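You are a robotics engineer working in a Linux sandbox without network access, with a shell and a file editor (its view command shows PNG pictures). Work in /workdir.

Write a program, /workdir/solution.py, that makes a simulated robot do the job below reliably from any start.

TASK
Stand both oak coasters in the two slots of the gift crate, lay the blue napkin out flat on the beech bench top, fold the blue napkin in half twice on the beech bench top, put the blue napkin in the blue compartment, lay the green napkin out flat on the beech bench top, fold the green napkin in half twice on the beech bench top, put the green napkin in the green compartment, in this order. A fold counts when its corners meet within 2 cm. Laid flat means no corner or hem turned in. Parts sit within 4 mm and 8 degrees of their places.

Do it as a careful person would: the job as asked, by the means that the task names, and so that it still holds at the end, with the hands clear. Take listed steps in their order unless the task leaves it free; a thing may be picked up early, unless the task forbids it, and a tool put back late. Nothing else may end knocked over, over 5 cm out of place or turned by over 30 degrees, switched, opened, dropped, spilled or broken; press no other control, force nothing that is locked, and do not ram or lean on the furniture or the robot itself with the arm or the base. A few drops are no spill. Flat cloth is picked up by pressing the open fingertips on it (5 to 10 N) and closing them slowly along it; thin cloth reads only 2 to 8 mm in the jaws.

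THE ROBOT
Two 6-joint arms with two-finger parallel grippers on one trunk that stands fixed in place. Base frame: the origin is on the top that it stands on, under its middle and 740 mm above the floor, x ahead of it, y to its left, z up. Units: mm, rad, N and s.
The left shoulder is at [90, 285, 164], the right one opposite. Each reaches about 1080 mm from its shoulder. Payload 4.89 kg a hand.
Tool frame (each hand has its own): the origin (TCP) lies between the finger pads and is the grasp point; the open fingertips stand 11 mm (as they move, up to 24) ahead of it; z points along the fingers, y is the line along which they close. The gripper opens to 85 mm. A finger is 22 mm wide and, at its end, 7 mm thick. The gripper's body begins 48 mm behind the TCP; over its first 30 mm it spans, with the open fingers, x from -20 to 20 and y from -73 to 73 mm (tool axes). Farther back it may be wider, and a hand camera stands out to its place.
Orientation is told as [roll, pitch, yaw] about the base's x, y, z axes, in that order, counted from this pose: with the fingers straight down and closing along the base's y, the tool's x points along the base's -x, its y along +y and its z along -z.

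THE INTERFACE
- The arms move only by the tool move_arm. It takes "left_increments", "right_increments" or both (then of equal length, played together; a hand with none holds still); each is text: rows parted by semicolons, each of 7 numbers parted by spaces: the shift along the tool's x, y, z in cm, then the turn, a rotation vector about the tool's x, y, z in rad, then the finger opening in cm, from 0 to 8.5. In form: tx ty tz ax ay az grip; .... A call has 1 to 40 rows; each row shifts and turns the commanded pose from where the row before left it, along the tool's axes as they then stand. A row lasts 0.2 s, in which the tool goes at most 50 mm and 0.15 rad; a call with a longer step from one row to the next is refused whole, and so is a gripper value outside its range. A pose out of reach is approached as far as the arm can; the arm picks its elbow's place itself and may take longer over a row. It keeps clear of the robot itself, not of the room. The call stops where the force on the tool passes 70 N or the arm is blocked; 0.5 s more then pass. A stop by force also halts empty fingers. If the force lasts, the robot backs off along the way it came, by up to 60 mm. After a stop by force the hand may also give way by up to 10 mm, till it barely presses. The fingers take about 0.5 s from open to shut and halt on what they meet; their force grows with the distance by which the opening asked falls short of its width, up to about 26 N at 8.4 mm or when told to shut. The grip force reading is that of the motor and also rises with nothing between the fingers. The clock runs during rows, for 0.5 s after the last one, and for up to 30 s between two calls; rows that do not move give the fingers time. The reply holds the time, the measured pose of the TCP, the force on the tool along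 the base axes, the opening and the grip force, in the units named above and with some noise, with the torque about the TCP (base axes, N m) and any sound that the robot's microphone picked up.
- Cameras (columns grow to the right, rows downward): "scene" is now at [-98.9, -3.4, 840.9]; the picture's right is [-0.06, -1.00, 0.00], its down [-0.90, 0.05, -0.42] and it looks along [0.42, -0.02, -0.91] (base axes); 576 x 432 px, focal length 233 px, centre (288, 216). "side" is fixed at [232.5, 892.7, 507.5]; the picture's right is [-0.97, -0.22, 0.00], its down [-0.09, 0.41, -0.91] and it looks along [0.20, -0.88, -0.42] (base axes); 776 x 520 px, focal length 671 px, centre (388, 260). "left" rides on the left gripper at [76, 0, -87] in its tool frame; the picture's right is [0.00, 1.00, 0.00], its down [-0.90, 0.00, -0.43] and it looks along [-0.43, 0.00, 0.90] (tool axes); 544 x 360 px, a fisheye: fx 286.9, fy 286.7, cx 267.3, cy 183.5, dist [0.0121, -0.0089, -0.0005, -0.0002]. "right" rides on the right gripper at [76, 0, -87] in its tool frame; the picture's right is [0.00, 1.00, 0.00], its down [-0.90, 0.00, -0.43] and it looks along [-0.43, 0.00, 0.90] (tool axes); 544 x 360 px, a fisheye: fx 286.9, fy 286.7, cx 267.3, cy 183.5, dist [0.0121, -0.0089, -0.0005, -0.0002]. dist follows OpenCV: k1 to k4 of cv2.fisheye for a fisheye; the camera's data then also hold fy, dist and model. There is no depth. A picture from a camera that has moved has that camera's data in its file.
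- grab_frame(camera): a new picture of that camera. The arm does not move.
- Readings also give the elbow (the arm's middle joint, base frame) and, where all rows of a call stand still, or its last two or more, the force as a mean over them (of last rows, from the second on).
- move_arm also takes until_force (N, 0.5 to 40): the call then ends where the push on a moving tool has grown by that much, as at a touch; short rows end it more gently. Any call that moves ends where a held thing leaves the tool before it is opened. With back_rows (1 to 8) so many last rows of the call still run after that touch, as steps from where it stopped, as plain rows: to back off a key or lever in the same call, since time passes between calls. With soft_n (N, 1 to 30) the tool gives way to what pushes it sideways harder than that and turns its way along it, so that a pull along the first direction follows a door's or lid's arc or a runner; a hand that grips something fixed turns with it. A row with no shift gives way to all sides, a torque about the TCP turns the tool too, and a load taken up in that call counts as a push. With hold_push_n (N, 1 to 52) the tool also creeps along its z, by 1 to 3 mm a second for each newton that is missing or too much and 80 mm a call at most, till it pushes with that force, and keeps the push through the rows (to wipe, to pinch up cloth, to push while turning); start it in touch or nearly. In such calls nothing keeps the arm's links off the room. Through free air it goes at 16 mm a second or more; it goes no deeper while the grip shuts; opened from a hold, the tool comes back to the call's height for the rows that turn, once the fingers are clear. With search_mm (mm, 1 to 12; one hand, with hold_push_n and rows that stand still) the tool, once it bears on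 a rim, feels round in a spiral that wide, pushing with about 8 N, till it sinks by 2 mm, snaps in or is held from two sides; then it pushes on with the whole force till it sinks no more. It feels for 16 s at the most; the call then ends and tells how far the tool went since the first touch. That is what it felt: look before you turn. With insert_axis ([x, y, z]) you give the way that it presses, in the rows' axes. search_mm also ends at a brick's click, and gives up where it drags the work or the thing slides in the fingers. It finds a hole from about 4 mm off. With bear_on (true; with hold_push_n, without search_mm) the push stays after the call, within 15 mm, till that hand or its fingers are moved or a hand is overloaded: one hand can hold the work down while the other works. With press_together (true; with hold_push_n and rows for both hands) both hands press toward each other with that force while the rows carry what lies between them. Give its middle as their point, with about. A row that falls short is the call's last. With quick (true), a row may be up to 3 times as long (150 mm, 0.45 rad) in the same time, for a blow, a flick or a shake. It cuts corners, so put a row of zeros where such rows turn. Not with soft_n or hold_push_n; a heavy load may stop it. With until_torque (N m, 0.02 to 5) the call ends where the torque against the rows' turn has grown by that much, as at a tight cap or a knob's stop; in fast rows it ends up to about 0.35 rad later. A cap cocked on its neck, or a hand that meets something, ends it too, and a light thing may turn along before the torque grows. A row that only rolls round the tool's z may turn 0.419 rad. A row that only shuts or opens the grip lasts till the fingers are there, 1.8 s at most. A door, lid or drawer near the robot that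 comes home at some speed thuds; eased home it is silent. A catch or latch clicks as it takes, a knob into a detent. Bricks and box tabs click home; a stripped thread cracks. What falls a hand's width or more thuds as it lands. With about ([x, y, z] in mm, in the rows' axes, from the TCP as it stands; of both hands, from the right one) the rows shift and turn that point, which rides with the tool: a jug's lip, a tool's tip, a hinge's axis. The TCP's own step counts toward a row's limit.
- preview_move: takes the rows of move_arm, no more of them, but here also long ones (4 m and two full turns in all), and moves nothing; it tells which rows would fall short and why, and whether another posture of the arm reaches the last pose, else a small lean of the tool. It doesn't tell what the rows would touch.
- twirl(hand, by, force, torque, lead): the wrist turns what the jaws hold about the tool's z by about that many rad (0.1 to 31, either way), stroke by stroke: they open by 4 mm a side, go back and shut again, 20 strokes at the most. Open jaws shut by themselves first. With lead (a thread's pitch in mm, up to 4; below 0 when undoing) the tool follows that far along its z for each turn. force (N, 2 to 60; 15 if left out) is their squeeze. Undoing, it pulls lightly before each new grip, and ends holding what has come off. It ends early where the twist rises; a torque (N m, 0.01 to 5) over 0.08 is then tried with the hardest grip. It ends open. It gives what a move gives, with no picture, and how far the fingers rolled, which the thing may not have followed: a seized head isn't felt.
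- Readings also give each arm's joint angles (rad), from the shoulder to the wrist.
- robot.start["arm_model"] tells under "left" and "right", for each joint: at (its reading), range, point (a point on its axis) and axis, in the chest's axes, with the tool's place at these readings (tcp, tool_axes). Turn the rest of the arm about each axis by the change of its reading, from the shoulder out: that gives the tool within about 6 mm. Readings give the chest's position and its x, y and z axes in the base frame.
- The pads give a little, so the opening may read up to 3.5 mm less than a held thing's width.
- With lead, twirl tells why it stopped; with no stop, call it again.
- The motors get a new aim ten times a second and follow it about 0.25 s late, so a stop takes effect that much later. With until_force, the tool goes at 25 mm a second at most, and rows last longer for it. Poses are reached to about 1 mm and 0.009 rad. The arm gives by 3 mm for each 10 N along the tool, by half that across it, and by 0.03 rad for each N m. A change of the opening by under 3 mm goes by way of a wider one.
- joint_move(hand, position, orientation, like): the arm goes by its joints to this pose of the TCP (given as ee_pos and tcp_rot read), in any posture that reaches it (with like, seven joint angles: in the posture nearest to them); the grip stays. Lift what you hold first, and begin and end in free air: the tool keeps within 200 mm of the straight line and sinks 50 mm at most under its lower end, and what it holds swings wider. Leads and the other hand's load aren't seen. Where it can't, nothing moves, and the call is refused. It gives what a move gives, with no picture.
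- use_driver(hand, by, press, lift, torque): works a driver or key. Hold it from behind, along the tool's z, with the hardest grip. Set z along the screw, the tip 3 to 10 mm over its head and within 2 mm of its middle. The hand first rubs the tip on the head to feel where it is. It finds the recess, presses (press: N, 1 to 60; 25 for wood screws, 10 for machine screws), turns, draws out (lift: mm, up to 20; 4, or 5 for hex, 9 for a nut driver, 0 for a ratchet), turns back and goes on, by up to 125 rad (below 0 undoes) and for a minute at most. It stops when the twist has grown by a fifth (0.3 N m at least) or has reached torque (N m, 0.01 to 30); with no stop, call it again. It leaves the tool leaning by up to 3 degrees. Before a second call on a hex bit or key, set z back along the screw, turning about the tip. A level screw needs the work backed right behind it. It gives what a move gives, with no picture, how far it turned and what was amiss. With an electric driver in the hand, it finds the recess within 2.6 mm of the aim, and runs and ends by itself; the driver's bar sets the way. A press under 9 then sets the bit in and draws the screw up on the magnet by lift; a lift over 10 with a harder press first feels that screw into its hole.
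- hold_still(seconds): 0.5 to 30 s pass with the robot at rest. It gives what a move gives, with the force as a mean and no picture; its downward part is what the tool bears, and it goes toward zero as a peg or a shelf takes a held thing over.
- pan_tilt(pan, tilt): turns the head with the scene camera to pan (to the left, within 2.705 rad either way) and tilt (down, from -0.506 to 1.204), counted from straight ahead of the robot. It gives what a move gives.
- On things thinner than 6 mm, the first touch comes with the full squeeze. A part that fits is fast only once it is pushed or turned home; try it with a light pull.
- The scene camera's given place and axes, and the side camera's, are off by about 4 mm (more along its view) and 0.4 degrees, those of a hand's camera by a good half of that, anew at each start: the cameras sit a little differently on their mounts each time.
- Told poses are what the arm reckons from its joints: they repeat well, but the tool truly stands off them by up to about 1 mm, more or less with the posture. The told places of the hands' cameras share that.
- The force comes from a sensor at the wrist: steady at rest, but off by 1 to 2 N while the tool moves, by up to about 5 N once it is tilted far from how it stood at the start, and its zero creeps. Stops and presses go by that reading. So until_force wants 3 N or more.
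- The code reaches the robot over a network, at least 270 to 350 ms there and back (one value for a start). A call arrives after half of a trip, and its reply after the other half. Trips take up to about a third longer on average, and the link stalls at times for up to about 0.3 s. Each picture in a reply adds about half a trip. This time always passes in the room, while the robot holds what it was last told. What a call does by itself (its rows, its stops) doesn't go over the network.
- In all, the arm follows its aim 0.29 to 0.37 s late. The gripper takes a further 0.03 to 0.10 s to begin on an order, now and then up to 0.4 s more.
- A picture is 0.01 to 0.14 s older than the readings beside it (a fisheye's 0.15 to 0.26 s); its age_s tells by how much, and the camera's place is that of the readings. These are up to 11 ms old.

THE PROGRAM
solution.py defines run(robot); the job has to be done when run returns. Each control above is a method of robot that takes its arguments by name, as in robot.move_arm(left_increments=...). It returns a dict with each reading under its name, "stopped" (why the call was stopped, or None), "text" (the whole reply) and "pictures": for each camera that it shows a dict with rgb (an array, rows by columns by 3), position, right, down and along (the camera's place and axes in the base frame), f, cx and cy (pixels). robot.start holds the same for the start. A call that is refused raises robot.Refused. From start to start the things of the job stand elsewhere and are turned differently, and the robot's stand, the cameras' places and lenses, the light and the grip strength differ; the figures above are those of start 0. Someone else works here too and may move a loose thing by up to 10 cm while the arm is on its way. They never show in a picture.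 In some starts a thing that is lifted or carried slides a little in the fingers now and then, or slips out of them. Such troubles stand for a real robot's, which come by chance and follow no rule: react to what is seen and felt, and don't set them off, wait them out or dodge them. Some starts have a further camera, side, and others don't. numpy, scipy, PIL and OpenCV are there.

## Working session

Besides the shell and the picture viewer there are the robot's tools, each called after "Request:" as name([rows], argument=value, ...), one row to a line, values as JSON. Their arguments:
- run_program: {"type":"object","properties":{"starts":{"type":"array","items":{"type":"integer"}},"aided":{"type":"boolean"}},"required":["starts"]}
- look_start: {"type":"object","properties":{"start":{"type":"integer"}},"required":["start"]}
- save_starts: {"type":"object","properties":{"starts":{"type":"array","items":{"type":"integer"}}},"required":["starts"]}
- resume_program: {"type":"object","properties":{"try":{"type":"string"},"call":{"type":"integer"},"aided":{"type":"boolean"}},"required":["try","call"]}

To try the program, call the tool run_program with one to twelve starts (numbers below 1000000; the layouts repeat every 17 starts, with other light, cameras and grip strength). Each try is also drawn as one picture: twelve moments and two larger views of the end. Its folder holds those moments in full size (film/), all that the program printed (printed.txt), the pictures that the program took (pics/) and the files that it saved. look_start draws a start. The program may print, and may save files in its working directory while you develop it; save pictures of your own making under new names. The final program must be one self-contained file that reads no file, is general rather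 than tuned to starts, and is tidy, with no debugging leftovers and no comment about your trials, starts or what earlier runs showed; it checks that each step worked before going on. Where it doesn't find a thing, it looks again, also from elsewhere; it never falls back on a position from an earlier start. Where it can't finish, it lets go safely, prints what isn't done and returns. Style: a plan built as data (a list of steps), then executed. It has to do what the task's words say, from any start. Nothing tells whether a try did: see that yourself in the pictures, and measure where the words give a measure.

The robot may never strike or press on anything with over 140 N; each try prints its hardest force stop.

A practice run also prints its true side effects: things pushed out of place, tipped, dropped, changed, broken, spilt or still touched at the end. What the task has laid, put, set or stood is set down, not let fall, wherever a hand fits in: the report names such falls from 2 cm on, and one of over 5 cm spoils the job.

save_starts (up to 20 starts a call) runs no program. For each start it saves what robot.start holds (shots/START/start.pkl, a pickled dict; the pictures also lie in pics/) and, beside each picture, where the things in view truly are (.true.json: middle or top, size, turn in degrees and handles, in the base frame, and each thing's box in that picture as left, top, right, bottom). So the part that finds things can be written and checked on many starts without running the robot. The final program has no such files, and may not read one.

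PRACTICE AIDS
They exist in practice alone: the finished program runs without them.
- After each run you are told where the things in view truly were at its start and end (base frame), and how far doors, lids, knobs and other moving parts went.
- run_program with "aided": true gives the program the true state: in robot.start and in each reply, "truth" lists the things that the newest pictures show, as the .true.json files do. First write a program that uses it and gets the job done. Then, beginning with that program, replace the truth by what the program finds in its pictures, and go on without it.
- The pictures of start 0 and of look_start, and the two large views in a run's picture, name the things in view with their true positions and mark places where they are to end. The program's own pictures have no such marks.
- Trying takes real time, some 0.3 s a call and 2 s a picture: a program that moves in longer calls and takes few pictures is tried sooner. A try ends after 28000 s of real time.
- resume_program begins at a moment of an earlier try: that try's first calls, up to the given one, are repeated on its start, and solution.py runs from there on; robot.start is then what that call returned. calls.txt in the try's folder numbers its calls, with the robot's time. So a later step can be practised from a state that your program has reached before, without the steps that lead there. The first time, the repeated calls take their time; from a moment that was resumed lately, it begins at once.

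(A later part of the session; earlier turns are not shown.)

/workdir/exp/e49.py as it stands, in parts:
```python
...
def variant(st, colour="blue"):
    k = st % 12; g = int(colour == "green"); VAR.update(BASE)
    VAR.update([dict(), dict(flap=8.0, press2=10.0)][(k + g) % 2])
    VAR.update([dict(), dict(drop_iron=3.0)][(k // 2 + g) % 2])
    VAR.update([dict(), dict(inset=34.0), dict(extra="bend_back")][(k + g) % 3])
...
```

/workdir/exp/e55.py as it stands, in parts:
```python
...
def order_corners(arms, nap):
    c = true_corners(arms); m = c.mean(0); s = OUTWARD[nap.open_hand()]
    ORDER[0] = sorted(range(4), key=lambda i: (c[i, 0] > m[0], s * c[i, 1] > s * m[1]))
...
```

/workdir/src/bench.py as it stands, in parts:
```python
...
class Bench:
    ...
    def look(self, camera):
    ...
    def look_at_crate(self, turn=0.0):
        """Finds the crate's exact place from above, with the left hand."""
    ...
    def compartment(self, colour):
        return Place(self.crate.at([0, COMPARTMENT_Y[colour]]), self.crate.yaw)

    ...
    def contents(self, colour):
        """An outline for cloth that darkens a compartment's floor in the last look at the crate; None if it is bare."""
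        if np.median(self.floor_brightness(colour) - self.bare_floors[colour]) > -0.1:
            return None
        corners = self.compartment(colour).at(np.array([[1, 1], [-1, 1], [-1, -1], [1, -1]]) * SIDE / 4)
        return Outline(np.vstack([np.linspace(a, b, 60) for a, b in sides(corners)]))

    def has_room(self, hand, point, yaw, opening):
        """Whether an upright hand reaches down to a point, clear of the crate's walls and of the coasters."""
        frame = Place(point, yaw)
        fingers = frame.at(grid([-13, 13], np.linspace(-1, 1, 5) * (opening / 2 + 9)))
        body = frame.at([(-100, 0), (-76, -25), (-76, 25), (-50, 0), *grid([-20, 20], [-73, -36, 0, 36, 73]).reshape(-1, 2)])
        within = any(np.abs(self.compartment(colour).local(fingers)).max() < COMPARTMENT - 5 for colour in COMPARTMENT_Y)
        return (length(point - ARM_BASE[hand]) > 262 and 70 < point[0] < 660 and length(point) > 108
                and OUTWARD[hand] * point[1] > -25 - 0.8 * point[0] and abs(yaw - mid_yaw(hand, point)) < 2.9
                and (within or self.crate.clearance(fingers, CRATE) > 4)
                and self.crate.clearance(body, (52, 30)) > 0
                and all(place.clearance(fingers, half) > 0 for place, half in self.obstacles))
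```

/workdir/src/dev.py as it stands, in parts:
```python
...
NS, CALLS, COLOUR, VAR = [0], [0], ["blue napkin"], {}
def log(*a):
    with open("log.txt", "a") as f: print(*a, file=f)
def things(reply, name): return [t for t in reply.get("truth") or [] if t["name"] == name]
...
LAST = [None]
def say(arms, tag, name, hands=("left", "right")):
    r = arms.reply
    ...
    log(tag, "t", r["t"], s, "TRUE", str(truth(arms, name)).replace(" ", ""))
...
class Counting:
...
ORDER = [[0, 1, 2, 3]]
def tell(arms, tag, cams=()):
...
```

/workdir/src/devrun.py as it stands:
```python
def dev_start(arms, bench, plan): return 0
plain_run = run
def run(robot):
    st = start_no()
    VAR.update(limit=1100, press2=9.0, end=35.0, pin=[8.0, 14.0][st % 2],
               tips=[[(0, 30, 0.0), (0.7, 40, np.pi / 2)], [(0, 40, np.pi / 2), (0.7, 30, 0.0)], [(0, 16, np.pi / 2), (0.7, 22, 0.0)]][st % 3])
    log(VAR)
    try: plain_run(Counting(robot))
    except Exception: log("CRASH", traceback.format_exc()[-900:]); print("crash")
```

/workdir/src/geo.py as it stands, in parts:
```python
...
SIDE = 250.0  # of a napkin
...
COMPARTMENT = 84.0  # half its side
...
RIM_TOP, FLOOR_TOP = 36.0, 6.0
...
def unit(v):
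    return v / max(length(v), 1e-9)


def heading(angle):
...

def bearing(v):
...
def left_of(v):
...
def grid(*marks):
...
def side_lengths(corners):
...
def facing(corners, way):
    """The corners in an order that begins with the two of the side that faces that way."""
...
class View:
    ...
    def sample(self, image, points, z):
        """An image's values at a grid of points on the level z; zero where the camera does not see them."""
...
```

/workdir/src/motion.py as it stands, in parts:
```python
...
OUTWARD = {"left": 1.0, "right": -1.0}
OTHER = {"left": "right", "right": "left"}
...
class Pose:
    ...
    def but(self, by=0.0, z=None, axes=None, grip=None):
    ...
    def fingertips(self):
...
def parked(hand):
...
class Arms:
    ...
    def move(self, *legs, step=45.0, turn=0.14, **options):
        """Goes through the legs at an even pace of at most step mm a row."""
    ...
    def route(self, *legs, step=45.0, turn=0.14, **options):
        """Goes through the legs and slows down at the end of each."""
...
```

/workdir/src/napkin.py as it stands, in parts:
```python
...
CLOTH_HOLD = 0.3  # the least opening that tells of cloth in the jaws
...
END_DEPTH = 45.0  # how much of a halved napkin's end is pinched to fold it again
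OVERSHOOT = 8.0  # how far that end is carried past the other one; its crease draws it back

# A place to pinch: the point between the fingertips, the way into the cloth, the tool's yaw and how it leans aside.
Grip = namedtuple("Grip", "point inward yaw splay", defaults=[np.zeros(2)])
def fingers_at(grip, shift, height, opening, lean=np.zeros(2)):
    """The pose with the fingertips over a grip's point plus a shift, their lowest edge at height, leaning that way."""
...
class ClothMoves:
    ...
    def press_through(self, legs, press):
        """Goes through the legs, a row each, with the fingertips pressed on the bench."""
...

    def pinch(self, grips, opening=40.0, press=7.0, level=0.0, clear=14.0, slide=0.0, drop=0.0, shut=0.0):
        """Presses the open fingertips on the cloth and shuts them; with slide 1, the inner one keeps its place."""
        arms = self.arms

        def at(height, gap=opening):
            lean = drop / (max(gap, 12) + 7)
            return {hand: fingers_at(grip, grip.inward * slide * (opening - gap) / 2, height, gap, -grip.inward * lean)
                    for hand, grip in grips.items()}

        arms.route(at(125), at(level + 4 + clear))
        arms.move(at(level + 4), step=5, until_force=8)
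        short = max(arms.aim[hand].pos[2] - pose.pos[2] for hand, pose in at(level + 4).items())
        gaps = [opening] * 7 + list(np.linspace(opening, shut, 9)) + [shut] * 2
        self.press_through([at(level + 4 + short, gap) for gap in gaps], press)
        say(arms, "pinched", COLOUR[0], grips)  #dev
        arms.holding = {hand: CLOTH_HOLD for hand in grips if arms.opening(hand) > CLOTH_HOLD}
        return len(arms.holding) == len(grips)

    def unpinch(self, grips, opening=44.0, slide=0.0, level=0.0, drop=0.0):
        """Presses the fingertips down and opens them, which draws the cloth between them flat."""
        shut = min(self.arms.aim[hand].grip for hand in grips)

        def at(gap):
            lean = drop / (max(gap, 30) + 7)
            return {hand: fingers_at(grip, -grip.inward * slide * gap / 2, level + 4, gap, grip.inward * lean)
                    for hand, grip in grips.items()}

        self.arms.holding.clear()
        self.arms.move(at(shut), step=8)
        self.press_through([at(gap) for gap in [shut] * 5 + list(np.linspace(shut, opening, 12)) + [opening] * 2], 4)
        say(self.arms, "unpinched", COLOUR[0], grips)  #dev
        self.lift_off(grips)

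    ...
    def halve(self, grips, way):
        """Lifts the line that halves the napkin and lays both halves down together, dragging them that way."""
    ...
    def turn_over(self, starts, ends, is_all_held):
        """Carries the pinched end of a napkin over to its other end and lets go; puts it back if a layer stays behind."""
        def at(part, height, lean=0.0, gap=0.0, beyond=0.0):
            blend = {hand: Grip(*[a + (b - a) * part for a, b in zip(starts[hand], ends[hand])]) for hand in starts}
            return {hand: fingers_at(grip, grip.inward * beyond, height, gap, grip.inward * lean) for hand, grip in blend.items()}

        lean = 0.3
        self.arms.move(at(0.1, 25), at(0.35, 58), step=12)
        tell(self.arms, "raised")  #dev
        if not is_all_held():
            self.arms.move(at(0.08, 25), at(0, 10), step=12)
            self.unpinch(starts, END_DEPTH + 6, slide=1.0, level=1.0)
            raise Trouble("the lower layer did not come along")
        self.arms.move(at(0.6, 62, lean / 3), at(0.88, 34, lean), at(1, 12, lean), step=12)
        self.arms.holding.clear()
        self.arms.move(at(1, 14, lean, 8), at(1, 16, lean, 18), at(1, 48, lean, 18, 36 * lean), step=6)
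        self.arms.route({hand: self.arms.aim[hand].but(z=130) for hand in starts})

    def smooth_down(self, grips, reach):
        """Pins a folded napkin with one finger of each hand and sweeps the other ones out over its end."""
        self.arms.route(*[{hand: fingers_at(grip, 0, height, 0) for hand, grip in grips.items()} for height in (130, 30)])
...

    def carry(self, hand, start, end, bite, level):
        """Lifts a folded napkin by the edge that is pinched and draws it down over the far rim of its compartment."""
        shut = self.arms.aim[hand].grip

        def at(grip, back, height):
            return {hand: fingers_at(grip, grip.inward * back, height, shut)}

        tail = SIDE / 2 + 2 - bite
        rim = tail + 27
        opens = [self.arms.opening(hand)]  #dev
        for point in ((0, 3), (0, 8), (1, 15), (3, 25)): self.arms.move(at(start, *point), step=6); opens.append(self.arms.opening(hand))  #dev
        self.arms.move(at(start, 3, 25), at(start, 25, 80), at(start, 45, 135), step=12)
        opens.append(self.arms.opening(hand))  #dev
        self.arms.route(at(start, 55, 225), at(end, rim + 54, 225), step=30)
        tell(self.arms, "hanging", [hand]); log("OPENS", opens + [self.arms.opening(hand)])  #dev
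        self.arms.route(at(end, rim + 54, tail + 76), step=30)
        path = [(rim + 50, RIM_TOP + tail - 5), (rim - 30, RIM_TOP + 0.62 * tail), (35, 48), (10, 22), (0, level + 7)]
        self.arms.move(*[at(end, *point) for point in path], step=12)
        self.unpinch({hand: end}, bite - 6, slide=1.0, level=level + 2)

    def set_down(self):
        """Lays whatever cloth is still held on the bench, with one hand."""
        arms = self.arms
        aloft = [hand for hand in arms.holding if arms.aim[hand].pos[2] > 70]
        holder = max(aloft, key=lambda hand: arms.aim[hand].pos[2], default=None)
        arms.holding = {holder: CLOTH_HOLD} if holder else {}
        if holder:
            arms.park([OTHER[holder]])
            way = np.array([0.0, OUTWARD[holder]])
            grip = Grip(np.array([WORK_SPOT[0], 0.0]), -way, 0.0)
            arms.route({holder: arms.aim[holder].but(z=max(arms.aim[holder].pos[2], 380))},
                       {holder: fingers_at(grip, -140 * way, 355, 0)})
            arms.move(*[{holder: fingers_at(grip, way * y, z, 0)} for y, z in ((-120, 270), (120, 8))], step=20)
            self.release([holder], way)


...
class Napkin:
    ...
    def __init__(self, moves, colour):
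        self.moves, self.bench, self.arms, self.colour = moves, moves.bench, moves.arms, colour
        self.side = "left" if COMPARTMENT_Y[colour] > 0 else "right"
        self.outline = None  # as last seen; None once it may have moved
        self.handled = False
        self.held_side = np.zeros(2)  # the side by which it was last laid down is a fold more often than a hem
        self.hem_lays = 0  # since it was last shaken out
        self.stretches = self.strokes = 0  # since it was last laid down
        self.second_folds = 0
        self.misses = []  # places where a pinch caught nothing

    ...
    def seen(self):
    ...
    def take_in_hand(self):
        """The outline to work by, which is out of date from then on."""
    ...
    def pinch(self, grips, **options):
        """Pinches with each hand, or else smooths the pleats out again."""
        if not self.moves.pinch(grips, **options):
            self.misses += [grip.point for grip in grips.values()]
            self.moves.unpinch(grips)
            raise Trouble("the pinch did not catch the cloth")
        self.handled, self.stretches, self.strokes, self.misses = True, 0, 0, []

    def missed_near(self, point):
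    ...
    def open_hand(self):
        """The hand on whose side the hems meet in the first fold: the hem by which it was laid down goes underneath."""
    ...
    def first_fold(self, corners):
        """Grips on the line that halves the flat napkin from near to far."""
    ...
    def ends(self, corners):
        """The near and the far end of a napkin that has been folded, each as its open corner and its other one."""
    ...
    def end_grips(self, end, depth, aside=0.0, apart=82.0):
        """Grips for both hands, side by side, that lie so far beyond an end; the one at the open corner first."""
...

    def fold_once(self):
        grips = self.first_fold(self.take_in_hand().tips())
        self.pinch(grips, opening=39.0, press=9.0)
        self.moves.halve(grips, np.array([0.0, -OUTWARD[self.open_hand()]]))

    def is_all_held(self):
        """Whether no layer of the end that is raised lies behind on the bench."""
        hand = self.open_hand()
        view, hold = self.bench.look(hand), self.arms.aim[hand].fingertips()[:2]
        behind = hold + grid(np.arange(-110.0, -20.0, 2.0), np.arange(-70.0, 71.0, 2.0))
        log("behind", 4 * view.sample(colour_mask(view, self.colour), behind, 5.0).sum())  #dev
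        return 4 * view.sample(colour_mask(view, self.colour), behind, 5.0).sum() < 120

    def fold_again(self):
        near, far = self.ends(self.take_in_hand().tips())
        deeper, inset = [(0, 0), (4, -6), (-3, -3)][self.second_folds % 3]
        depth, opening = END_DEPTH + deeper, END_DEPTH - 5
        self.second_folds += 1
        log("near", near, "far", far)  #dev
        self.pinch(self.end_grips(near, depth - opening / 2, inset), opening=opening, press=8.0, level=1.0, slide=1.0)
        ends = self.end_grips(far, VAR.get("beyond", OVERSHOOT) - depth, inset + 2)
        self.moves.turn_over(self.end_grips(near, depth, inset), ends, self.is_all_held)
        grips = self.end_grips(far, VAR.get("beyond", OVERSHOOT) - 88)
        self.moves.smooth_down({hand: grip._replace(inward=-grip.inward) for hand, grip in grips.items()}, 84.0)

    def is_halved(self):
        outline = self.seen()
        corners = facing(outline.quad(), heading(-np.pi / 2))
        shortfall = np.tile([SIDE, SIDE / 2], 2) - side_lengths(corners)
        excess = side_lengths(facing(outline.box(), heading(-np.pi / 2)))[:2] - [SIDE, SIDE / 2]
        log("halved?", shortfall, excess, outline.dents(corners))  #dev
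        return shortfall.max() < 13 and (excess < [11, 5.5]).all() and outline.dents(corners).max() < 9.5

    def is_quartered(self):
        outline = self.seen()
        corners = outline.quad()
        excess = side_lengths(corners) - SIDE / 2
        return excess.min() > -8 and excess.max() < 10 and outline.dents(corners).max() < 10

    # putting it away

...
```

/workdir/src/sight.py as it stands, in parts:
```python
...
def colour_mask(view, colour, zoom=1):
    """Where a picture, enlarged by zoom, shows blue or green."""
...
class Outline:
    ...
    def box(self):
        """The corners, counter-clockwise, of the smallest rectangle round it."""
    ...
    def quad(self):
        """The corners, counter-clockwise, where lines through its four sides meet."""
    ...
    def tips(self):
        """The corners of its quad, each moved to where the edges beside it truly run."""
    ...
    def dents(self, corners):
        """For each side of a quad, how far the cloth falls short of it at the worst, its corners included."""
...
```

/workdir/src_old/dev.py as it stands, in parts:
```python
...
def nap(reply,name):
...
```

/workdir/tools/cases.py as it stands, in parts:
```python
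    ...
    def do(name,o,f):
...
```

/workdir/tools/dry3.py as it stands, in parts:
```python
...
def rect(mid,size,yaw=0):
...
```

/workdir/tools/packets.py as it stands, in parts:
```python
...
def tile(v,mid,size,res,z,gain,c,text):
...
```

```bash
cd /workdir; python3 - <<'E'
import re
p='src/napkin.py'; s=open(p).read()
def rep(a,b,n=1):
    global s
    assert s.count(a)==n,(a,s.count(a)); s=s.replace(a,b)
rep('''OVERSHOOT = 8.0  # how far that end is carried past the other one; its crease draws it back
''','''OVERSHOOT = 10.0  # how far that end is carried past the other one; its crease draws it back
FOLD_DEPTH = 43.0  # how much of a twice folded napkin is pinched to carry it
LOOSE_GRIP = 7.0  # the opening at which the jaws hold all its layers and squeeze none of them out
''')
a=s.index('    def pinch(self, grips, opening=40.0'); b=s.index('    def unpinch(')
s=s[:a]+'''    def pinch(self, grips, opening=40.0, press=7.0, level=0.0, clear=14.0, slide=0.0, drop=0.0, shut=0.0, twice=False):
        """Presses the open fingertips on the cloth and shuts them; with slide 1, the inner one keeps its place.

        The outer fingertip stands lower by drop. A second stroke gathers a lower layer that lagged in the first.
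        """
        arms = self.arms

        def at(height, gap=opening, drop=drop):
            lean = drop / (max(gap, 12) + 7)
            return {hand: fingers_at(grip, grip.inward * slide * (opening - gap) / 2, height, gap, -grip.inward * lean)
                    for hand, grip in grips.items()}

        arms.route(at(125), at(level + 4 + clear))
        arms.move(at(level + 4), step=5, until_force=8)
        height = level + 4 + max(arms.aim[hand].pos[2] - pose.pos[2] for hand, pose in at(level + 4).items())
        gaps = [opening] * 7 + list(np.linspace(opening, shut, 9)) + [shut] * 2
        self.press_through([at(height, gap) for gap in gaps], press)
        if twice:
            say(arms, "stroke1", COLOUR[0], grips)  #dev
            arms.move(*[at(level + rise, gap) for rise, gap in ((4, 0), (6, 6), (7.5, 10))], at(level + 7), step=4)
            say(arms, "reopened", COLOUR[0], grips)  #dev
            self.press_through([at(level + 3, gap, drop + 0.8) for gap in gaps], press)
        say(arms, "pinched", COLOUR[0], grips)  #dev
        arms.holding = {hand: CLOTH_HOLD for hand in grips if arms.opening(hand) > CLOTH_HOLD}
        return len(arms.holding) == len(grips)

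'''+s[b:]
rep('''        self.arms.route({hand: self.arms.aim[hand].but(z=130) for hand in starts})

    def smooth_down''','''        self.arms.route({hand: self.arms.aim[hand].but(z=130) for hand in starts})
        tell(self.arms, "released")  #dev

    def smooth_down''')
a=s.index('    def carry('); b=s.index('    def set_down(')
s=s[:a]+'''    def carry(self, hand, start, end):
        """Lifts a folded napkin by the edge that is pinched and draws it down over the far rim of its compartment."""
        def at(grip, back, height):
            return {hand: fingers_at(grip, grip.inward * back, height, LOOSE_GRIP)}

        tail = SIDE / 2 + 2 - FOLD_DEPTH
        rim = tail + 27
        self.arms.move(at(start, 0, 3), at(start, 0, 8), at(start, 1, 15), at(start, 3, 25), step=6)
        self.arms.move(at(start, 25, 80), at(start, 45, 135), step=12)
        self.arms.route(at(start, 55, 225), at(end, rim + 54, 225), at(end, rim + 54, tail + 76), step=30)
        tell(self.arms, "hanging")  #dev
        path = [(rim + 50, RIM_TOP + tail - 5), (rim - 30, RIM_TOP + 0.62 * tail), (35, 48), (10, 22), (0, FLOOR_TOP + 7)]
        self.arms.move(*[at(end, *point) for point in path], step=12)
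        tell(self.arms, "landed")  #dev
        self.unpinch({hand: end}, FOLD_DEPTH - 6, slide=1.0, level=FLOOR_TOP + 2)

'''+s[b:]
rep('''        self.second_folds = 0
''','''        self.folds = 0  # that it is known to have
        self.attempts = 0  # at folding it
''')
rep('''        self.handled, self.stretches, self.strokes, self.misses = True, 0, 0, []
''','''        self.handled, self.folds, self.stretches, self.strokes, self.misses = True, 0, 0, 0, []
''')
a=s.index('    def fold_once(')
s=s[:a]+'''    def fold_once(self):
        grips = self.first_fold(self.take_in_hand().tips())
        self.attempts += 1
        order_corners(self); tell(self.arms, "flat")  #dev
        self.pinch(grips, opening=39.0, press=9.0)
        self.moves.halve(grips, np.array([0.0, -OUTWARD[self.open_hand()]]))
        self.folds = 1
        tell(self.arms, "halved")  #dev

    def is_all_held(self):
        """Whether no layer of the end that is raised lies behind on the bench."""
        hand = self.open_hand()
        view, hold = self.bench.look(hand), self.arms.aim[hand].fingertips()[:2]
        behind = hold + grid(np.arange(-110.0, -20.0, 2.0), np.arange(-70.0, 71.0, 2.0))
        log("behind", 4 * view.sample(colour_mask(view, self.colour), behind, 5.0).sum())  #dev
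        return 4 * view.sample(colour_mask(view, self.colour), behind, 5.0).sum() < 120

    def fold_again(self):
        near, far = self.ends(self.take_in_hand().tips())
        opening = END_DEPTH - 5
        log("near", near, "far", far)  #dev
        self.pinch(self.end_grips(near, END_DEPTH - opening / 2), opening=opening, press=8.0, level=1.0, slide=1.0, twice=True)
        self.moves.turn_over(self.end_grips(near, END_DEPTH), self.end_grips(far, OVERSHOOT - END_DEPTH, 2.0), self.is_all_held)
        grips = self.end_grips(far, OVERSHOOT - 88)
        self.moves.smooth_down({hand: grip._replace(inward=-grip.inward) for hand, grip in grips.items()}, 84.0)
        self.folds = 2
        tell(self.arms, "quartered")  #dev

    def leeway(self):
        """By how much a fold's outline may be off beyond the usual, once several attempts have creased the cloth."""
        return 3.0 * max(self.attempts - 2, 0)

    def is_halved(self):
        if self.folds != 1:
            return False
        outline = self.seen()
        corners = facing(outline.quad(), heading(-np.pi / 2))
        shortfall = np.tile([SIDE, SIDE / 2], 2) - side_lengths(corners)
        excess = side_lengths(facing(outline.box(), heading(-np.pi / 2)))[:2] - [SIDE, SIDE / 2]
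        log("halved?", shortfall, excess, outline.dents(corners))  #dev
        return max(shortfall.max() - 13, *(excess - [11, 6.5]), outline.dents(corners).max() - 10.5) < self.leeway()

    def is_quartered(self):
        if self.folds != 2:
            return False
        outline = self.seen()
        corners = outline.quad()
        excess = side_lengths(corners) - SIDE / 2
        log("quartered?", excess, outline.dents(corners))  #dev
        return max(-excess.min() - 8, excess.max() - 9, outline.dents(corners).max() - 9) < self.leeway()

    # putting it away

    def stow(self):
        """Takes the folded napkin by the middle of its last fold and lays it into its compartment."""
        hand, home = self.side, self.bench.compartment(self.colour)
        _, _, left, right = facing(self.take_in_hand().quad(), heading(0))
        inward, opening, yaw = left_of(unit(right - left)), FOLD_DEPTH + 10, -OUTWARD[hand] * np.pi / 2
        grip = Grip((left + right) / 2 + (FOLD_DEPTH - opening / 2) * inward, inward, bearing(inward) + yaw)
        self.arms.route({OTHER[hand]: parked(OTHER[hand])})
        self.pinch({hand: grip}, opening=opening, press=9.0, clear=25.0, slide=1.0, drop=2.6, shut=LOOSE_GRIP)
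        tell(self.arms, "regripped")  #dev
        start = grip._replace(point=grip.point + inward * (opening - LOOSE_GRIP) / 2)
        self.moves.carry(hand, start, Grip(home.at([FOLD_DEPTH - 70, 0]), heading(home.yaw), home.yaw + yaw))
        self.folds = 2
        tell(self.arms, "stowed")  #dev

    def is_stowed(self):
        """Whether it lies folded in its compartment, with nothing of it hanging over the rim."""
        self.bench.look_at_crate()
        if self.folds != 2 or self.bench.contents(self.colour) is None:
            return False
        if self.bench.overhang(self.colour) > 300:
            self.folds = 0
        return self.folds == 2
'''
open(p,'w').write(s)
p='src/bench.py'; s=open(p).read()
rep('''    def has_room(''','''    def overhang(self, colour):
        """The area of cloth that lies on and just beyond a compartment's rim in the last look at the crate."""
        points = grid(*[np.arange(-130.0, 131.0, 2.0)] * 2)
        cloth = self.crate_view.sample(colour_mask(self.crate_view, colour), self.compartment(colour).at(points), RIM_TOP)
        return 4 * int(cloth[np.abs(points).max(-1) > COMPARTMENT + 5].sum())

    def has_room(''')
open(p,'w').write(s)
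p='src/dev.py'; s=open(p).read()
s+='''def order_corners(nap):
    t = things(LAST[0] or {}, COLOUR[0])
    if not t: return
    c = np.array(t[0]["own_corners"], float); m = c.mean(0); s = {"left": 1, "right": -1}[nap.open_hand()]
    ORDER[0] = sorted(range(4), key=lambda i: (c[i, 0] > m[0], s * c[i, 1] > s * m[1]))
    log("open hand", nap.open_hand(), COLOUR[0])
'''
open(p,'w').write(s)
open('src/devrun.py','w').write('''def dev_start(arms, bench, plan): return 0
plain_run = run
def run(robot):
    VAR.update(limit=930)
    try: plain_run(Counting(robot))
    except Exception: log("CRASH", traceback.format_exc()[-900:]); print("crash")
''')
E
grep -n "COMPARTMENT =\|^COMPARTMENT\|FLOOR_TOP =\|RIM_TOP =" src/*.py; grep -n "VAR" src/*.py; cat tools/dry3.py | head -60; cat tools/cases.py
```

```text
src/geo.py:16:COMPARTMENT = 84.0  # half its side
src/geo.py:17:COMPARTMENT_Y = {"green": 108.0, "blue": -108.0}
src/geo.py:19:RIM_TOP, FLOOR_TOP = 36.0, 6.0
src/dev.py:5:NS, CALLS, COLOUR, VAR = [0], [0], ["blue napkin"], {}
src/dev.py:48:    if VAR.get("shots"): shot(arms, tag, cams)
src/devrun.py:4:    VAR.update(limit=930)
src/plan.py:45:        if arms.reply["t"] > VAR["limit"]: break  #dev
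import sys,os,re
# dry3.py [crate y]: runs each napkin action on a fake robot with made-up outlines; tells rows that are out of reach
src=open('/workdir/tools/dry2.py').read()
cy=float(sys.argv[1]) if len(sys.argv)>1 else 25.0
sys.argv=['x','8','018_start8']
exec(src[:src.index("F=Fake()")])
F=Fake(); S.shot=lambda *a,**k:None
S.variant(int(os.environ.get("K",0))) if hasattr(S,"variant") else S.VAR.update(S.BASE)
exec(os.environ.get('V',''))
arms=S.Arms(F); bench=S.Bench(arms); moves=S.ClothMoves(bench); bench.crate=S.Place([475,cy],0)
def rect(mid,size,yaw=0):
    c=S.Place(mid,yaw).at(np.array([[1,1],[-1,1],[-1,-1],[1,-1]])*np.array(size)/2)
    return S.Outline(np.vstack([np.linspace(a,b,100)[:-1] for a,b in S.sides(c)]))
look=lambda: arms.route({"left":S.Pose([272,0,300],S.turned(0,0.15),85),"right":S.parked("right")})
exec(open(os.environ.get('CASES','/workdir/tools/cases.py')).read())
S.tell=lambda *a,**k:None
def eared(mid,k):
    c=S.Place(mid,0).at(np.array([[1,1],[-1,1],[-1,-1],[1,-1]])*125.0); a=c[k]; pts=list(c); pts[k:k+1]=[a+S.unit(c[k-1]-a)*20,a+S.unit(c[(k+1)%4]-a)*20]
    return S.Outline(np.vstack([np.linspace(a,b,100)[:-1] for a,b in S.sides(np.array(pts))]))
for colour,s in (("blue",1),("green",-1)):
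    nap=S.Napkin(moves,colour); nap.held_side=np.array([0,-s*1.0])
    def do(name,o,f):
        look(); t=F.r['t']; nap.outline=o; print('--',colour,name,f(),'%.0f s'%(F.r['t']-t))
    for k in (1,2): do('stroke',eared([220,-70*s],k),lambda:nap.stroke_a_corner(nap.outline))
    do('smooth',rect([228,-65*s],[250,250],0.03),lambda:nap.smooth(nap.outline.quad()))
    do('flat',rect([228,-65*s],[250,250],0.03),nap.is_flat)
    do('f1',rect([228,-65*s],[250,250],0.13),nap.fold_once)
    nap.is_all_held=lambda:True
    for k in range(3): do('f2',rect([222,20*s],[252,123],0.02*k-0.02),nap.fold_again)
    do('f2 mirrored',rect([222,-20*s],[252,123],0.0),nap.fold_again)
    nap.is_all_held=lambda:False
    def f2():
        try: nap.fold_again()
        except S.Trouble as e: return e
    do('f2 back',rect([222,20*s],[250,123],0.02),f2)
    bench.look=lambda cam:None
    for h in (1,-1):
        nap.held_side=np.array([0,-h*1.0]); o=S.OUTWARD[nap.open_hand()]
        do('close',None,lambda:nap.look_closely(np.array([350,40.*o]),S.unit(np.array([1.,o]))))
        do('close home',None,lambda:nap.look_closely(bench.compartment(colour).at([57,62*o]),S.unit(np.array([1.,o]))))
    for bite in (29.,55.):
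        S.VAR.update(bite=bite,shut=7.0)
        do('settle',rect([285,20*s],[120,125],0.05),lambda:nap.stow(S.Place([291,15],0),0.0))
        do('stow',rect([285,-15],[120,125],0.05),nap.stow)
```

```bash
cd /workdir; python3 - <<'E'
s=open('tools/cases.py').read()
a=s.index("    bench.look=lambda cam:None")
s=s[:a]+"    do('stow',rect([285,-15],[120,125],0.05),nap.stow)\n"
s=s.replace("S.tell=lambda *a,**k:None","S.tell=S.order_corners=lambda *a,**k:None").replace("for k in range(3): do('f2'","for k in range(0,3,2): do('f2'")
open('tools/cases.py','w').write(s)
s=open('tools/dry3.py').read()
s=s.replace('S.variant(int(os.environ.get("K",0))) if hasattr(S,"variant") else S.VAR.update(S.BASE)\n','')
open('tools/dry3.py','w').write(s)
E
python3 tools/build.py; python3 tools/dry3.py 2>&1 | tail -40
```

```text
built 1591 lines
-- blue stroke True 15 s
-- blue stroke True 14 s
-- blue smooth None 24 s
-- blue flat True 0 s
-- blue f1 None 26 s
-- blue f2 None 39 s
-- blue f2 None 39 s
-- blue f2 mirrored None 39 s
-- blue f2 back the lower layer did not come along 31 s
-- blue stow None 37 s
-- green stroke True 14 s
-- green stroke True 14 s
-- green smooth None 24 s
-- green flat True 0 s
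-- green f1 None 26 s
-- green f2 None 39 s
-- green f2 None 39 s
-- green f2 mirrored None 39 s
-- green f2 back the lower layer did not come along 31 s
-- green stow None 37 s
```

Request:
run_program(starts=[132,133,134,135,136,137,138,139,140,141,142,143], aided=true)

```text
start 132: the program ran to its end; ended at 971 s after 426 calls; force stops 0; side effects: none; picture: runs/056_start132/film.png
truly, at the start (base frame, mm): oak coaster middle [596.0, 324.0, 53.0], turned 32.0 degrees; oak coaster middle [567.0, 371.0, 53.0], turned 32.0 degrees; blue napkin middle [455.0, -378.0, 21.0], its own corners [[453.0, -402.0, 1.0], [529.0, -397.0, 2.0], [520.0, -364.0, 9.0], [360.0, -345.0, 1.0]], 23% lying open; beech bench top top [325.0, -125.0, 0.0], turned -90.0 degrees; blue compartment top [475.0, -233.0, 6.0], turned 0.0 degrees; green napkin middle [484.0, 157.0, 19.0], its own corners [[474.0, 151.0, 1.0], [578.0, 165.0, 2.0], [533.0, 169.0, 29.0], [357.0, 148.0, 1.0]], 24% lying open; green compartment top [475.0, -17.0, 6.0], turned 0.0 degrees; light switch rocker middle [735.0, 200.0, 403.0], turned to 7.0 degrees (shut -7.0, open 7.0); coaster holder middle [582.0, 347.0, 12.0], turned 32.0 degrees; plywood gift crate middle [475.0, -125.0, 18.0], turned 0.0 degrees; yellow t-shirt middle [270.0, 300.0, 33.0], its own corners (two of the hem, then the upper outer ends) [[306.0, 387.0, 2.0], [179.0, 286.0, 2.0], [253.0, 263.0, 1.0], [357.0, 339.0, 1.0]], the middle of its top edge [317.0, 230.0, 10.0], 21% lying open; red t-shirt middle [270.0, -551.0, 34.0], its own corners (two of the hem, then the upper outer ends) [[357.0, -586.0, 2.0], [258.0, -459.0, 2.0], [233.0, -534.0, 1.0], [309.0, -637.0, 1.0]], the middle of its top edge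 [200.0, -597.0, 10.0], 21% lying open; folded teal t-shirt middle [522.0, -616.0, 30.0], turned -89.0 degrees
truly, at the end (base frame, mm): oak coaster middle [475.0, -112.0, 51.0], turned 0.0 degrees; oak coaster middle [474.0, -137.0, 51.0], turned 0.0 degrees; blue napkin middle [477.0, -236.0, 11.0], its own corners [[540.0, -182.0, 15.0], [541.0, -182.0, 7.0], [542.0, -183.0, 7.0], [535.0, -188.0, 19.0]], 24% lying open; beech bench top top [325.0, -125.0, 0.0], turned -90.0 degrees; blue compartment top [475.0, -233.0, 6.0], turned 0.0 degrees; green napkin middle [247.0, 110.0, 4.0], its own corners [[359.0, 158.0, 3.0], [227.0, -15.0, 1.0], [105.0, 185.0, 4.0], [358.0, 180.0, 5.0]], 56% lying open; green compartment top [475.0, -17.0, 6.0], turned 0.0 degrees; yellow t-shirt middle [271.0, 300.0, 33.0], its own corners (two of the hem, then the upper outer ends) [[306.0, 387.0, 2.0], [179.0, 286.0, 2.0], [253.0, 263.0, 1.0], [357.0, 339.0, 1.0]], the middle of its top edge [317.0, 230.0, 10.0], 21% lying open; plywood gift crate middle [475.0, -125.0, 18.0], turned 0.0 degrees; red t-shirt middle [270.0, -551.0, 34.0], its own corners (two of the hem, then the upper outer ends) [[357.0, -586.0, 2.0], [258.0, -459.0, 2.0], [233.0, -534.0, 1.0], [309.0, -637.0, 1.0]], the middle of its top edge [200.0, -597.0, 10.0], 21% lying open; coaster holder middle [582.0, 347.0, 12.0], turned 32.0 degrees; light switch rocker middle [735.0, 200.0, 403.0], turned to 7.0 degrees (shut -7.0, open 7.0)
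truly, parts that move: light switch rocker turns from -7 (shut) to 7 (open) degrees: 7 at the start, 7 to 7 on the way, 7 at the end; door lever turns from 0 (shut) to 40 (open) degrees: -0 at the start, -0 to -0 on the way, -0 at the end
Not done: lay the green napkin out flat; fold the green napkin in half; fold the green napkin in half again; put the green napkin in its compartment

start 133: the program ran to its end; ended at 973 s after 408 calls; force stops 1, the hardest at 70 N; side effects: none; picture: runs/056_start133/film.png
truly, at the start (base frame, mm): oak coaster middle [501.0, 441.0, 53.0], turned -13.0 degrees; oak coaster middle [514.0, 496.0, 53.0], turned -13.0 degrees; blue napkin middle [455.0, -279.0, 21.0], its own corners [[453.0, -302.0, 1.0], [528.0, -297.0, 2.0], [520.0, -264.0, 9.0], [360.0, -245.0, 1.0]], 23% lying open; beech bench top top [325.0, -25.0, 0.0], turned -90.0 degrees; blue compartment top [475.0, -133.0, 6.0], turned 0.0 degrees; green napkin middle [502.0, 255.0, 17.0], its own corners [[501.0, 241.0, 1.0], [591.0, 247.0, 1.0], [552.0, 258.0, 30.0], [377.0, 274.0, 1.0]], 21% lying open; green compartment top [475.0, 83.0, 6.0], turned 0.0 degrees; yellow t-shirt middle [271.0, 400.0, 33.0], its own corners (two of the hem, then the upper outer ends) [[306.0, 487.0, 2.0], [179.0, 386.0, 2.0], [253.0, 363.0, 1.0], [357.0, 439.0, 1.0]], the middle of its top edge [317.0, 330.0, 10.0], 21% lying open; plywood gift crate middle [475.0, -25.0, 18.0], turned 0.0 degrees; coaster holder middle [508.0, 469.0, 12.0], turned -13.0 degrees; folded teal t-shirt middle [522.0, -516.0, 30.0], turned -90.0 degrees; folded teal t-shirt middle [525.0, -514.0, 10.0], turned -91.0 degrees
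truly, at the end (base frame, mm): oak coaster middle [475.0, -12.0, 51.0], turned 0.0 degrees; oak coaster middle [474.0, -37.0, 51.0], turned 0.0 degrees; blue napkin middle [480.0, -133.0, 10.0], its own corners [[538.0, -192.0, 11.0], [539.0, -187.0, 11.0], [540.0, -192.0, 7.0], [537.0, -191.0, 8.0]], 24% lying open; beech bench top top [325.0, -25.0, 0.0], turned -90.0 degrees; blue compartment top [475.0, -133.0, 6.0], turned 0.0 degrees; green napkin middle [229.0, -83.0, 3.0], its own corners [[356.0, -188.0, 1.0], [104.0, -187.0, 1.0], [97.0, 15.0, 12.0], [336.0, 29.0, 12.0]], 84% lying open; green compartment top [475.0, 83.0, 6.0], turned 0.0 degrees; yellow t-shirt middle [271.0, 400.0, 33.0], its own corners (two of the hem, then the upper outer ends) [[306.0, 487.0, 2.0], [179.0, 386.0, 2.0], [253.0, 363.0, 1.0], [357.0, 439.0, 1.0]], the middle of its top edge [317.0, 330.0, 10.0], 21% lying open; red t-shirt middle [270.0, -451.0, 34.0], its own corners (two of the hem, then the upper outer ends) [[357.0, -486.0, 2.0], [258.0, -359.0, 2.0], [233.0, -434.0, 1.0], [309.0, -537.0, 1.0]], the middle of its top edge [200.0, -497.0, 10.0], 21% lying open; coaster holder middle [508.0, 470.0, 12.0], turned -13.0 degrees; folded teal t-shirt middle [522.0, -516.0, 30.0], turned -90.0 degrees; folded teal t-shirt middle [525.0, -514.0, 10.0], turned -91.0 degrees; light switch rocker middle [736.0, 300.0, 403.0], turned to 7.0 degrees (shut -7.0, open 7.0); plywood gift crate middle [475.0, -25.0, 18.0], turned 0.0 degrees
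truly, parts that move: light switch rocker turns from -7 (shut) to 7 (open) degrees: 7 at the start, 7 to 7 on the way, 7 at the end; door lever turns from 0 (shut) to 40 (open) degrees: -0 at the start, -0 to -0 on the way, -0 at the end
Not done: lay the green napkin out flat; fold the green napkin in half; fold the green napkin in half again; put the green napkin in its compartment

start 134: the program ran to its end; ended at 485 s after 282 calls; force stops 0; side effects: none; picture: runs/056_start134/film.png
truly, at the start (base frame, mm): oak coaster middle [435.0, 515.0, 53.0], turned 6.0 degrees; oak coaster middle [429.0, 571.0, 53.0], turned 6.0 degrees; blue napkin middle [455.0, -229.0, 21.0], its own corners [[453.0, -252.0, 1.0], [528.0, -247.0, 2.0], [520.0, -214.0, 9.0], [360.0, -195.0, 1.0]], 23% lying open; beech bench top top [325.0, 25.0, 0.0], turned -90.0 degrees; blue compartment top [475.0, -83.0, 6.0], turned 0.0 degrees; green napkin middle [485.0, 292.0, 19.0], its own corners [[486.0, 286.0, 1.0], [585.0, 287.0, 3.0], [528.0, 288.0, 51.0], [377.0, 304.0, 1.0]], 20% lying open; green compartment top [475.0, 133.0, 6.0], turned 0.0 degrees; light switch rocker middle [736.0, 350.0, 403.0], turned to 7.0 degrees (shut -7.0, open 7.0); plywood gift crate middle [475.0, 25.0, 18.0], turned 0.0 degrees; coaster holder middle [432.0, 543.0, 12.0], turned 6.0 degrees; yellow t-shirt middle [271.0, 450.0, 33.0], its own corners (two of the hem, then the upper outer ends) [[306.0, 537.0, 2.0], [179.0, 436.0, 2.0], [253.0, 413.0, 1.0], [357.0, 489.0, 1.0]], the middle of its top edge [317.0, 379.0, 10.0], 21% lying open; folded teal t-shirt middle [522.0, -466.0, 30.0], turned -90.0 degrees; folded teal t-shirt middle [525.0, -464.0, 10.0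], turned -91.0 degrees
truly, at the end (base frame, mm): oak coaster middle [485.0, 11.0, 51.0], turned 1.0 degrees; oak coaster middle [463.0, 357.0, 6.0], turned 22.0 degrees; blue napkin middle [455.0, -229.0, 21.0], its own corners [[453.0, -252.0, 1.0], [528.0, -247.0, 2.0], [520.0, -212.0, 6.0], [360.0, -195.0, 1.0]], 23% lying open; beech bench top top [325.0, 25.0, 0.0], turned -90.0 degrees; blue compartment top [485.0, -84.0, 6.0], turned 1.0 degrees; green napkin middle [486.0, 289.0, 18.0], its own corners [[486.0, 283.0, 1.0], [587.0, 289.0, 5.0], [528.0, 288.0, 50.0], [367.0, 321.0, 1.0]], 21% lying open; green compartment top [483.0, 133.0, 6.0], turned 1.0 degrees; red t-shirt middle [270.0, -401.0, 34.0], its own corners (two of the hem, then the upper outer ends) [[357.0, -436.0, 2.0], [258.0, -309.0, 2.0], [233.0, -384.0, 1.0], [309.0, -487.0, 1.0]], the middle of its top edge [200.0, -447.0, 10.0], 21% lying open; yellow t-shirt middle [271.0, 450.0, 33.0], its own corners (two of the hem, then the upper outer ends) [[306.0, 537.0, 2.0], [179.0, 436.0, 2.0], [253.0, 413.0, 1.0], [357.0, 489.0, 1.0]], the middle of its top edge [317.0, 379.0, 10.0], 21% lying open; folded teal t-shirt middle [522.0, -466.0, 30.0], turned -90.0 degrees; folded teal t-shirt middle [525.0, -464.0, 10.0], turned -91.0 degrees; coaster holder middle [434.0, 544.0, 12.0], turned 9.0 degrees; plywood gift crate middle [484.0, 24.0, 18.0], turned 1.0 degrees; light switch rocker middle [736.0, 350.0, 403.0], turned to 7.0 degrees (shut -7.0, open 7.0)
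truly, parts that move: light switch rocker turns from -7 (shut) to 7 (open) degrees: 7 at the start, 7 to 7 on the way, 7 at the end; door lever turns from 0 (shut) to 40 (open) degrees: -0 at the start, -0 to -0 on the way, -0 at the end
Not done: stand a coaster in the left slot; look the bench over; lay the blue napkin out flat; fold the blue napkin in half; fold the blue napkin in half again; put the blue napkin in its compartment; lay the green napkin out flat; fold the green napkin in half; fold the green napkin in half again; put the green napkin in its compartment

start 135: the program ran to its end; ended at 941 s after 407 calls; force stops 0; side effects: none; picture: runs/056_start135/film.png
truly, at the start (base frame, mm): oak coaster middle [509.0, 346.0, 53.0], turned -32.0 degrees; oak coaster middle [539.0, 394.0, 53.0], turned -32.0 degrees; blue napkin middle [455.0, -379.0, 21.0], its own corners [[453.0, -402.0, 1.0], [528.0, -397.0, 2.0], [520.0, -364.0, 9.0], [360.0, -345.0, 1.0]], 23% lying open; beech bench top top [325.0, -125.0, 0.0], turned -90.0 degrees; blue compartment top [475.0, -233.0, 6.0], turned 0.0 degrees; green napkin middle [505.0, 160.0, 17.0], its own corners [[509.0, 146.0, 4.0], [587.0, 143.0, 1.0], [554.0, 157.0, 63.0], [383.0, 180.0, 1.0]], 25% lying open; green compartment top [475.0, -17.0, 6.0], turned 0.0 degrees; light switch rocker middle [736.0, 200.0, 403.0], turned to 7.0 degrees (shut -7.0, open 7.0); plywood gift crate middle [475.0, -125.0, 18.0], turned 0.0 degrees; coaster holder middle [524.0, 370.0, 12.0], turned -32.0 degrees; yellow t-shirt middle [271.0, 300.0, 33.0], its own corners (two of the hem, then the upper outer ends) [[306.0, 387.0, 2.0], [179.0, 286.0, 2.0], [253.0, 263.0, 1.0], [357.0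, 339.0, 1.0]], the middle of its top edge [317.0, 229.0, 10.0], 21% lying open; folded teal t-shirt middle [522.0, -616.0, 30.0], turned -90.0 degrees; folded teal t-shirt middle [525.0, -614.0, 10.0], turned -91.0 degrees
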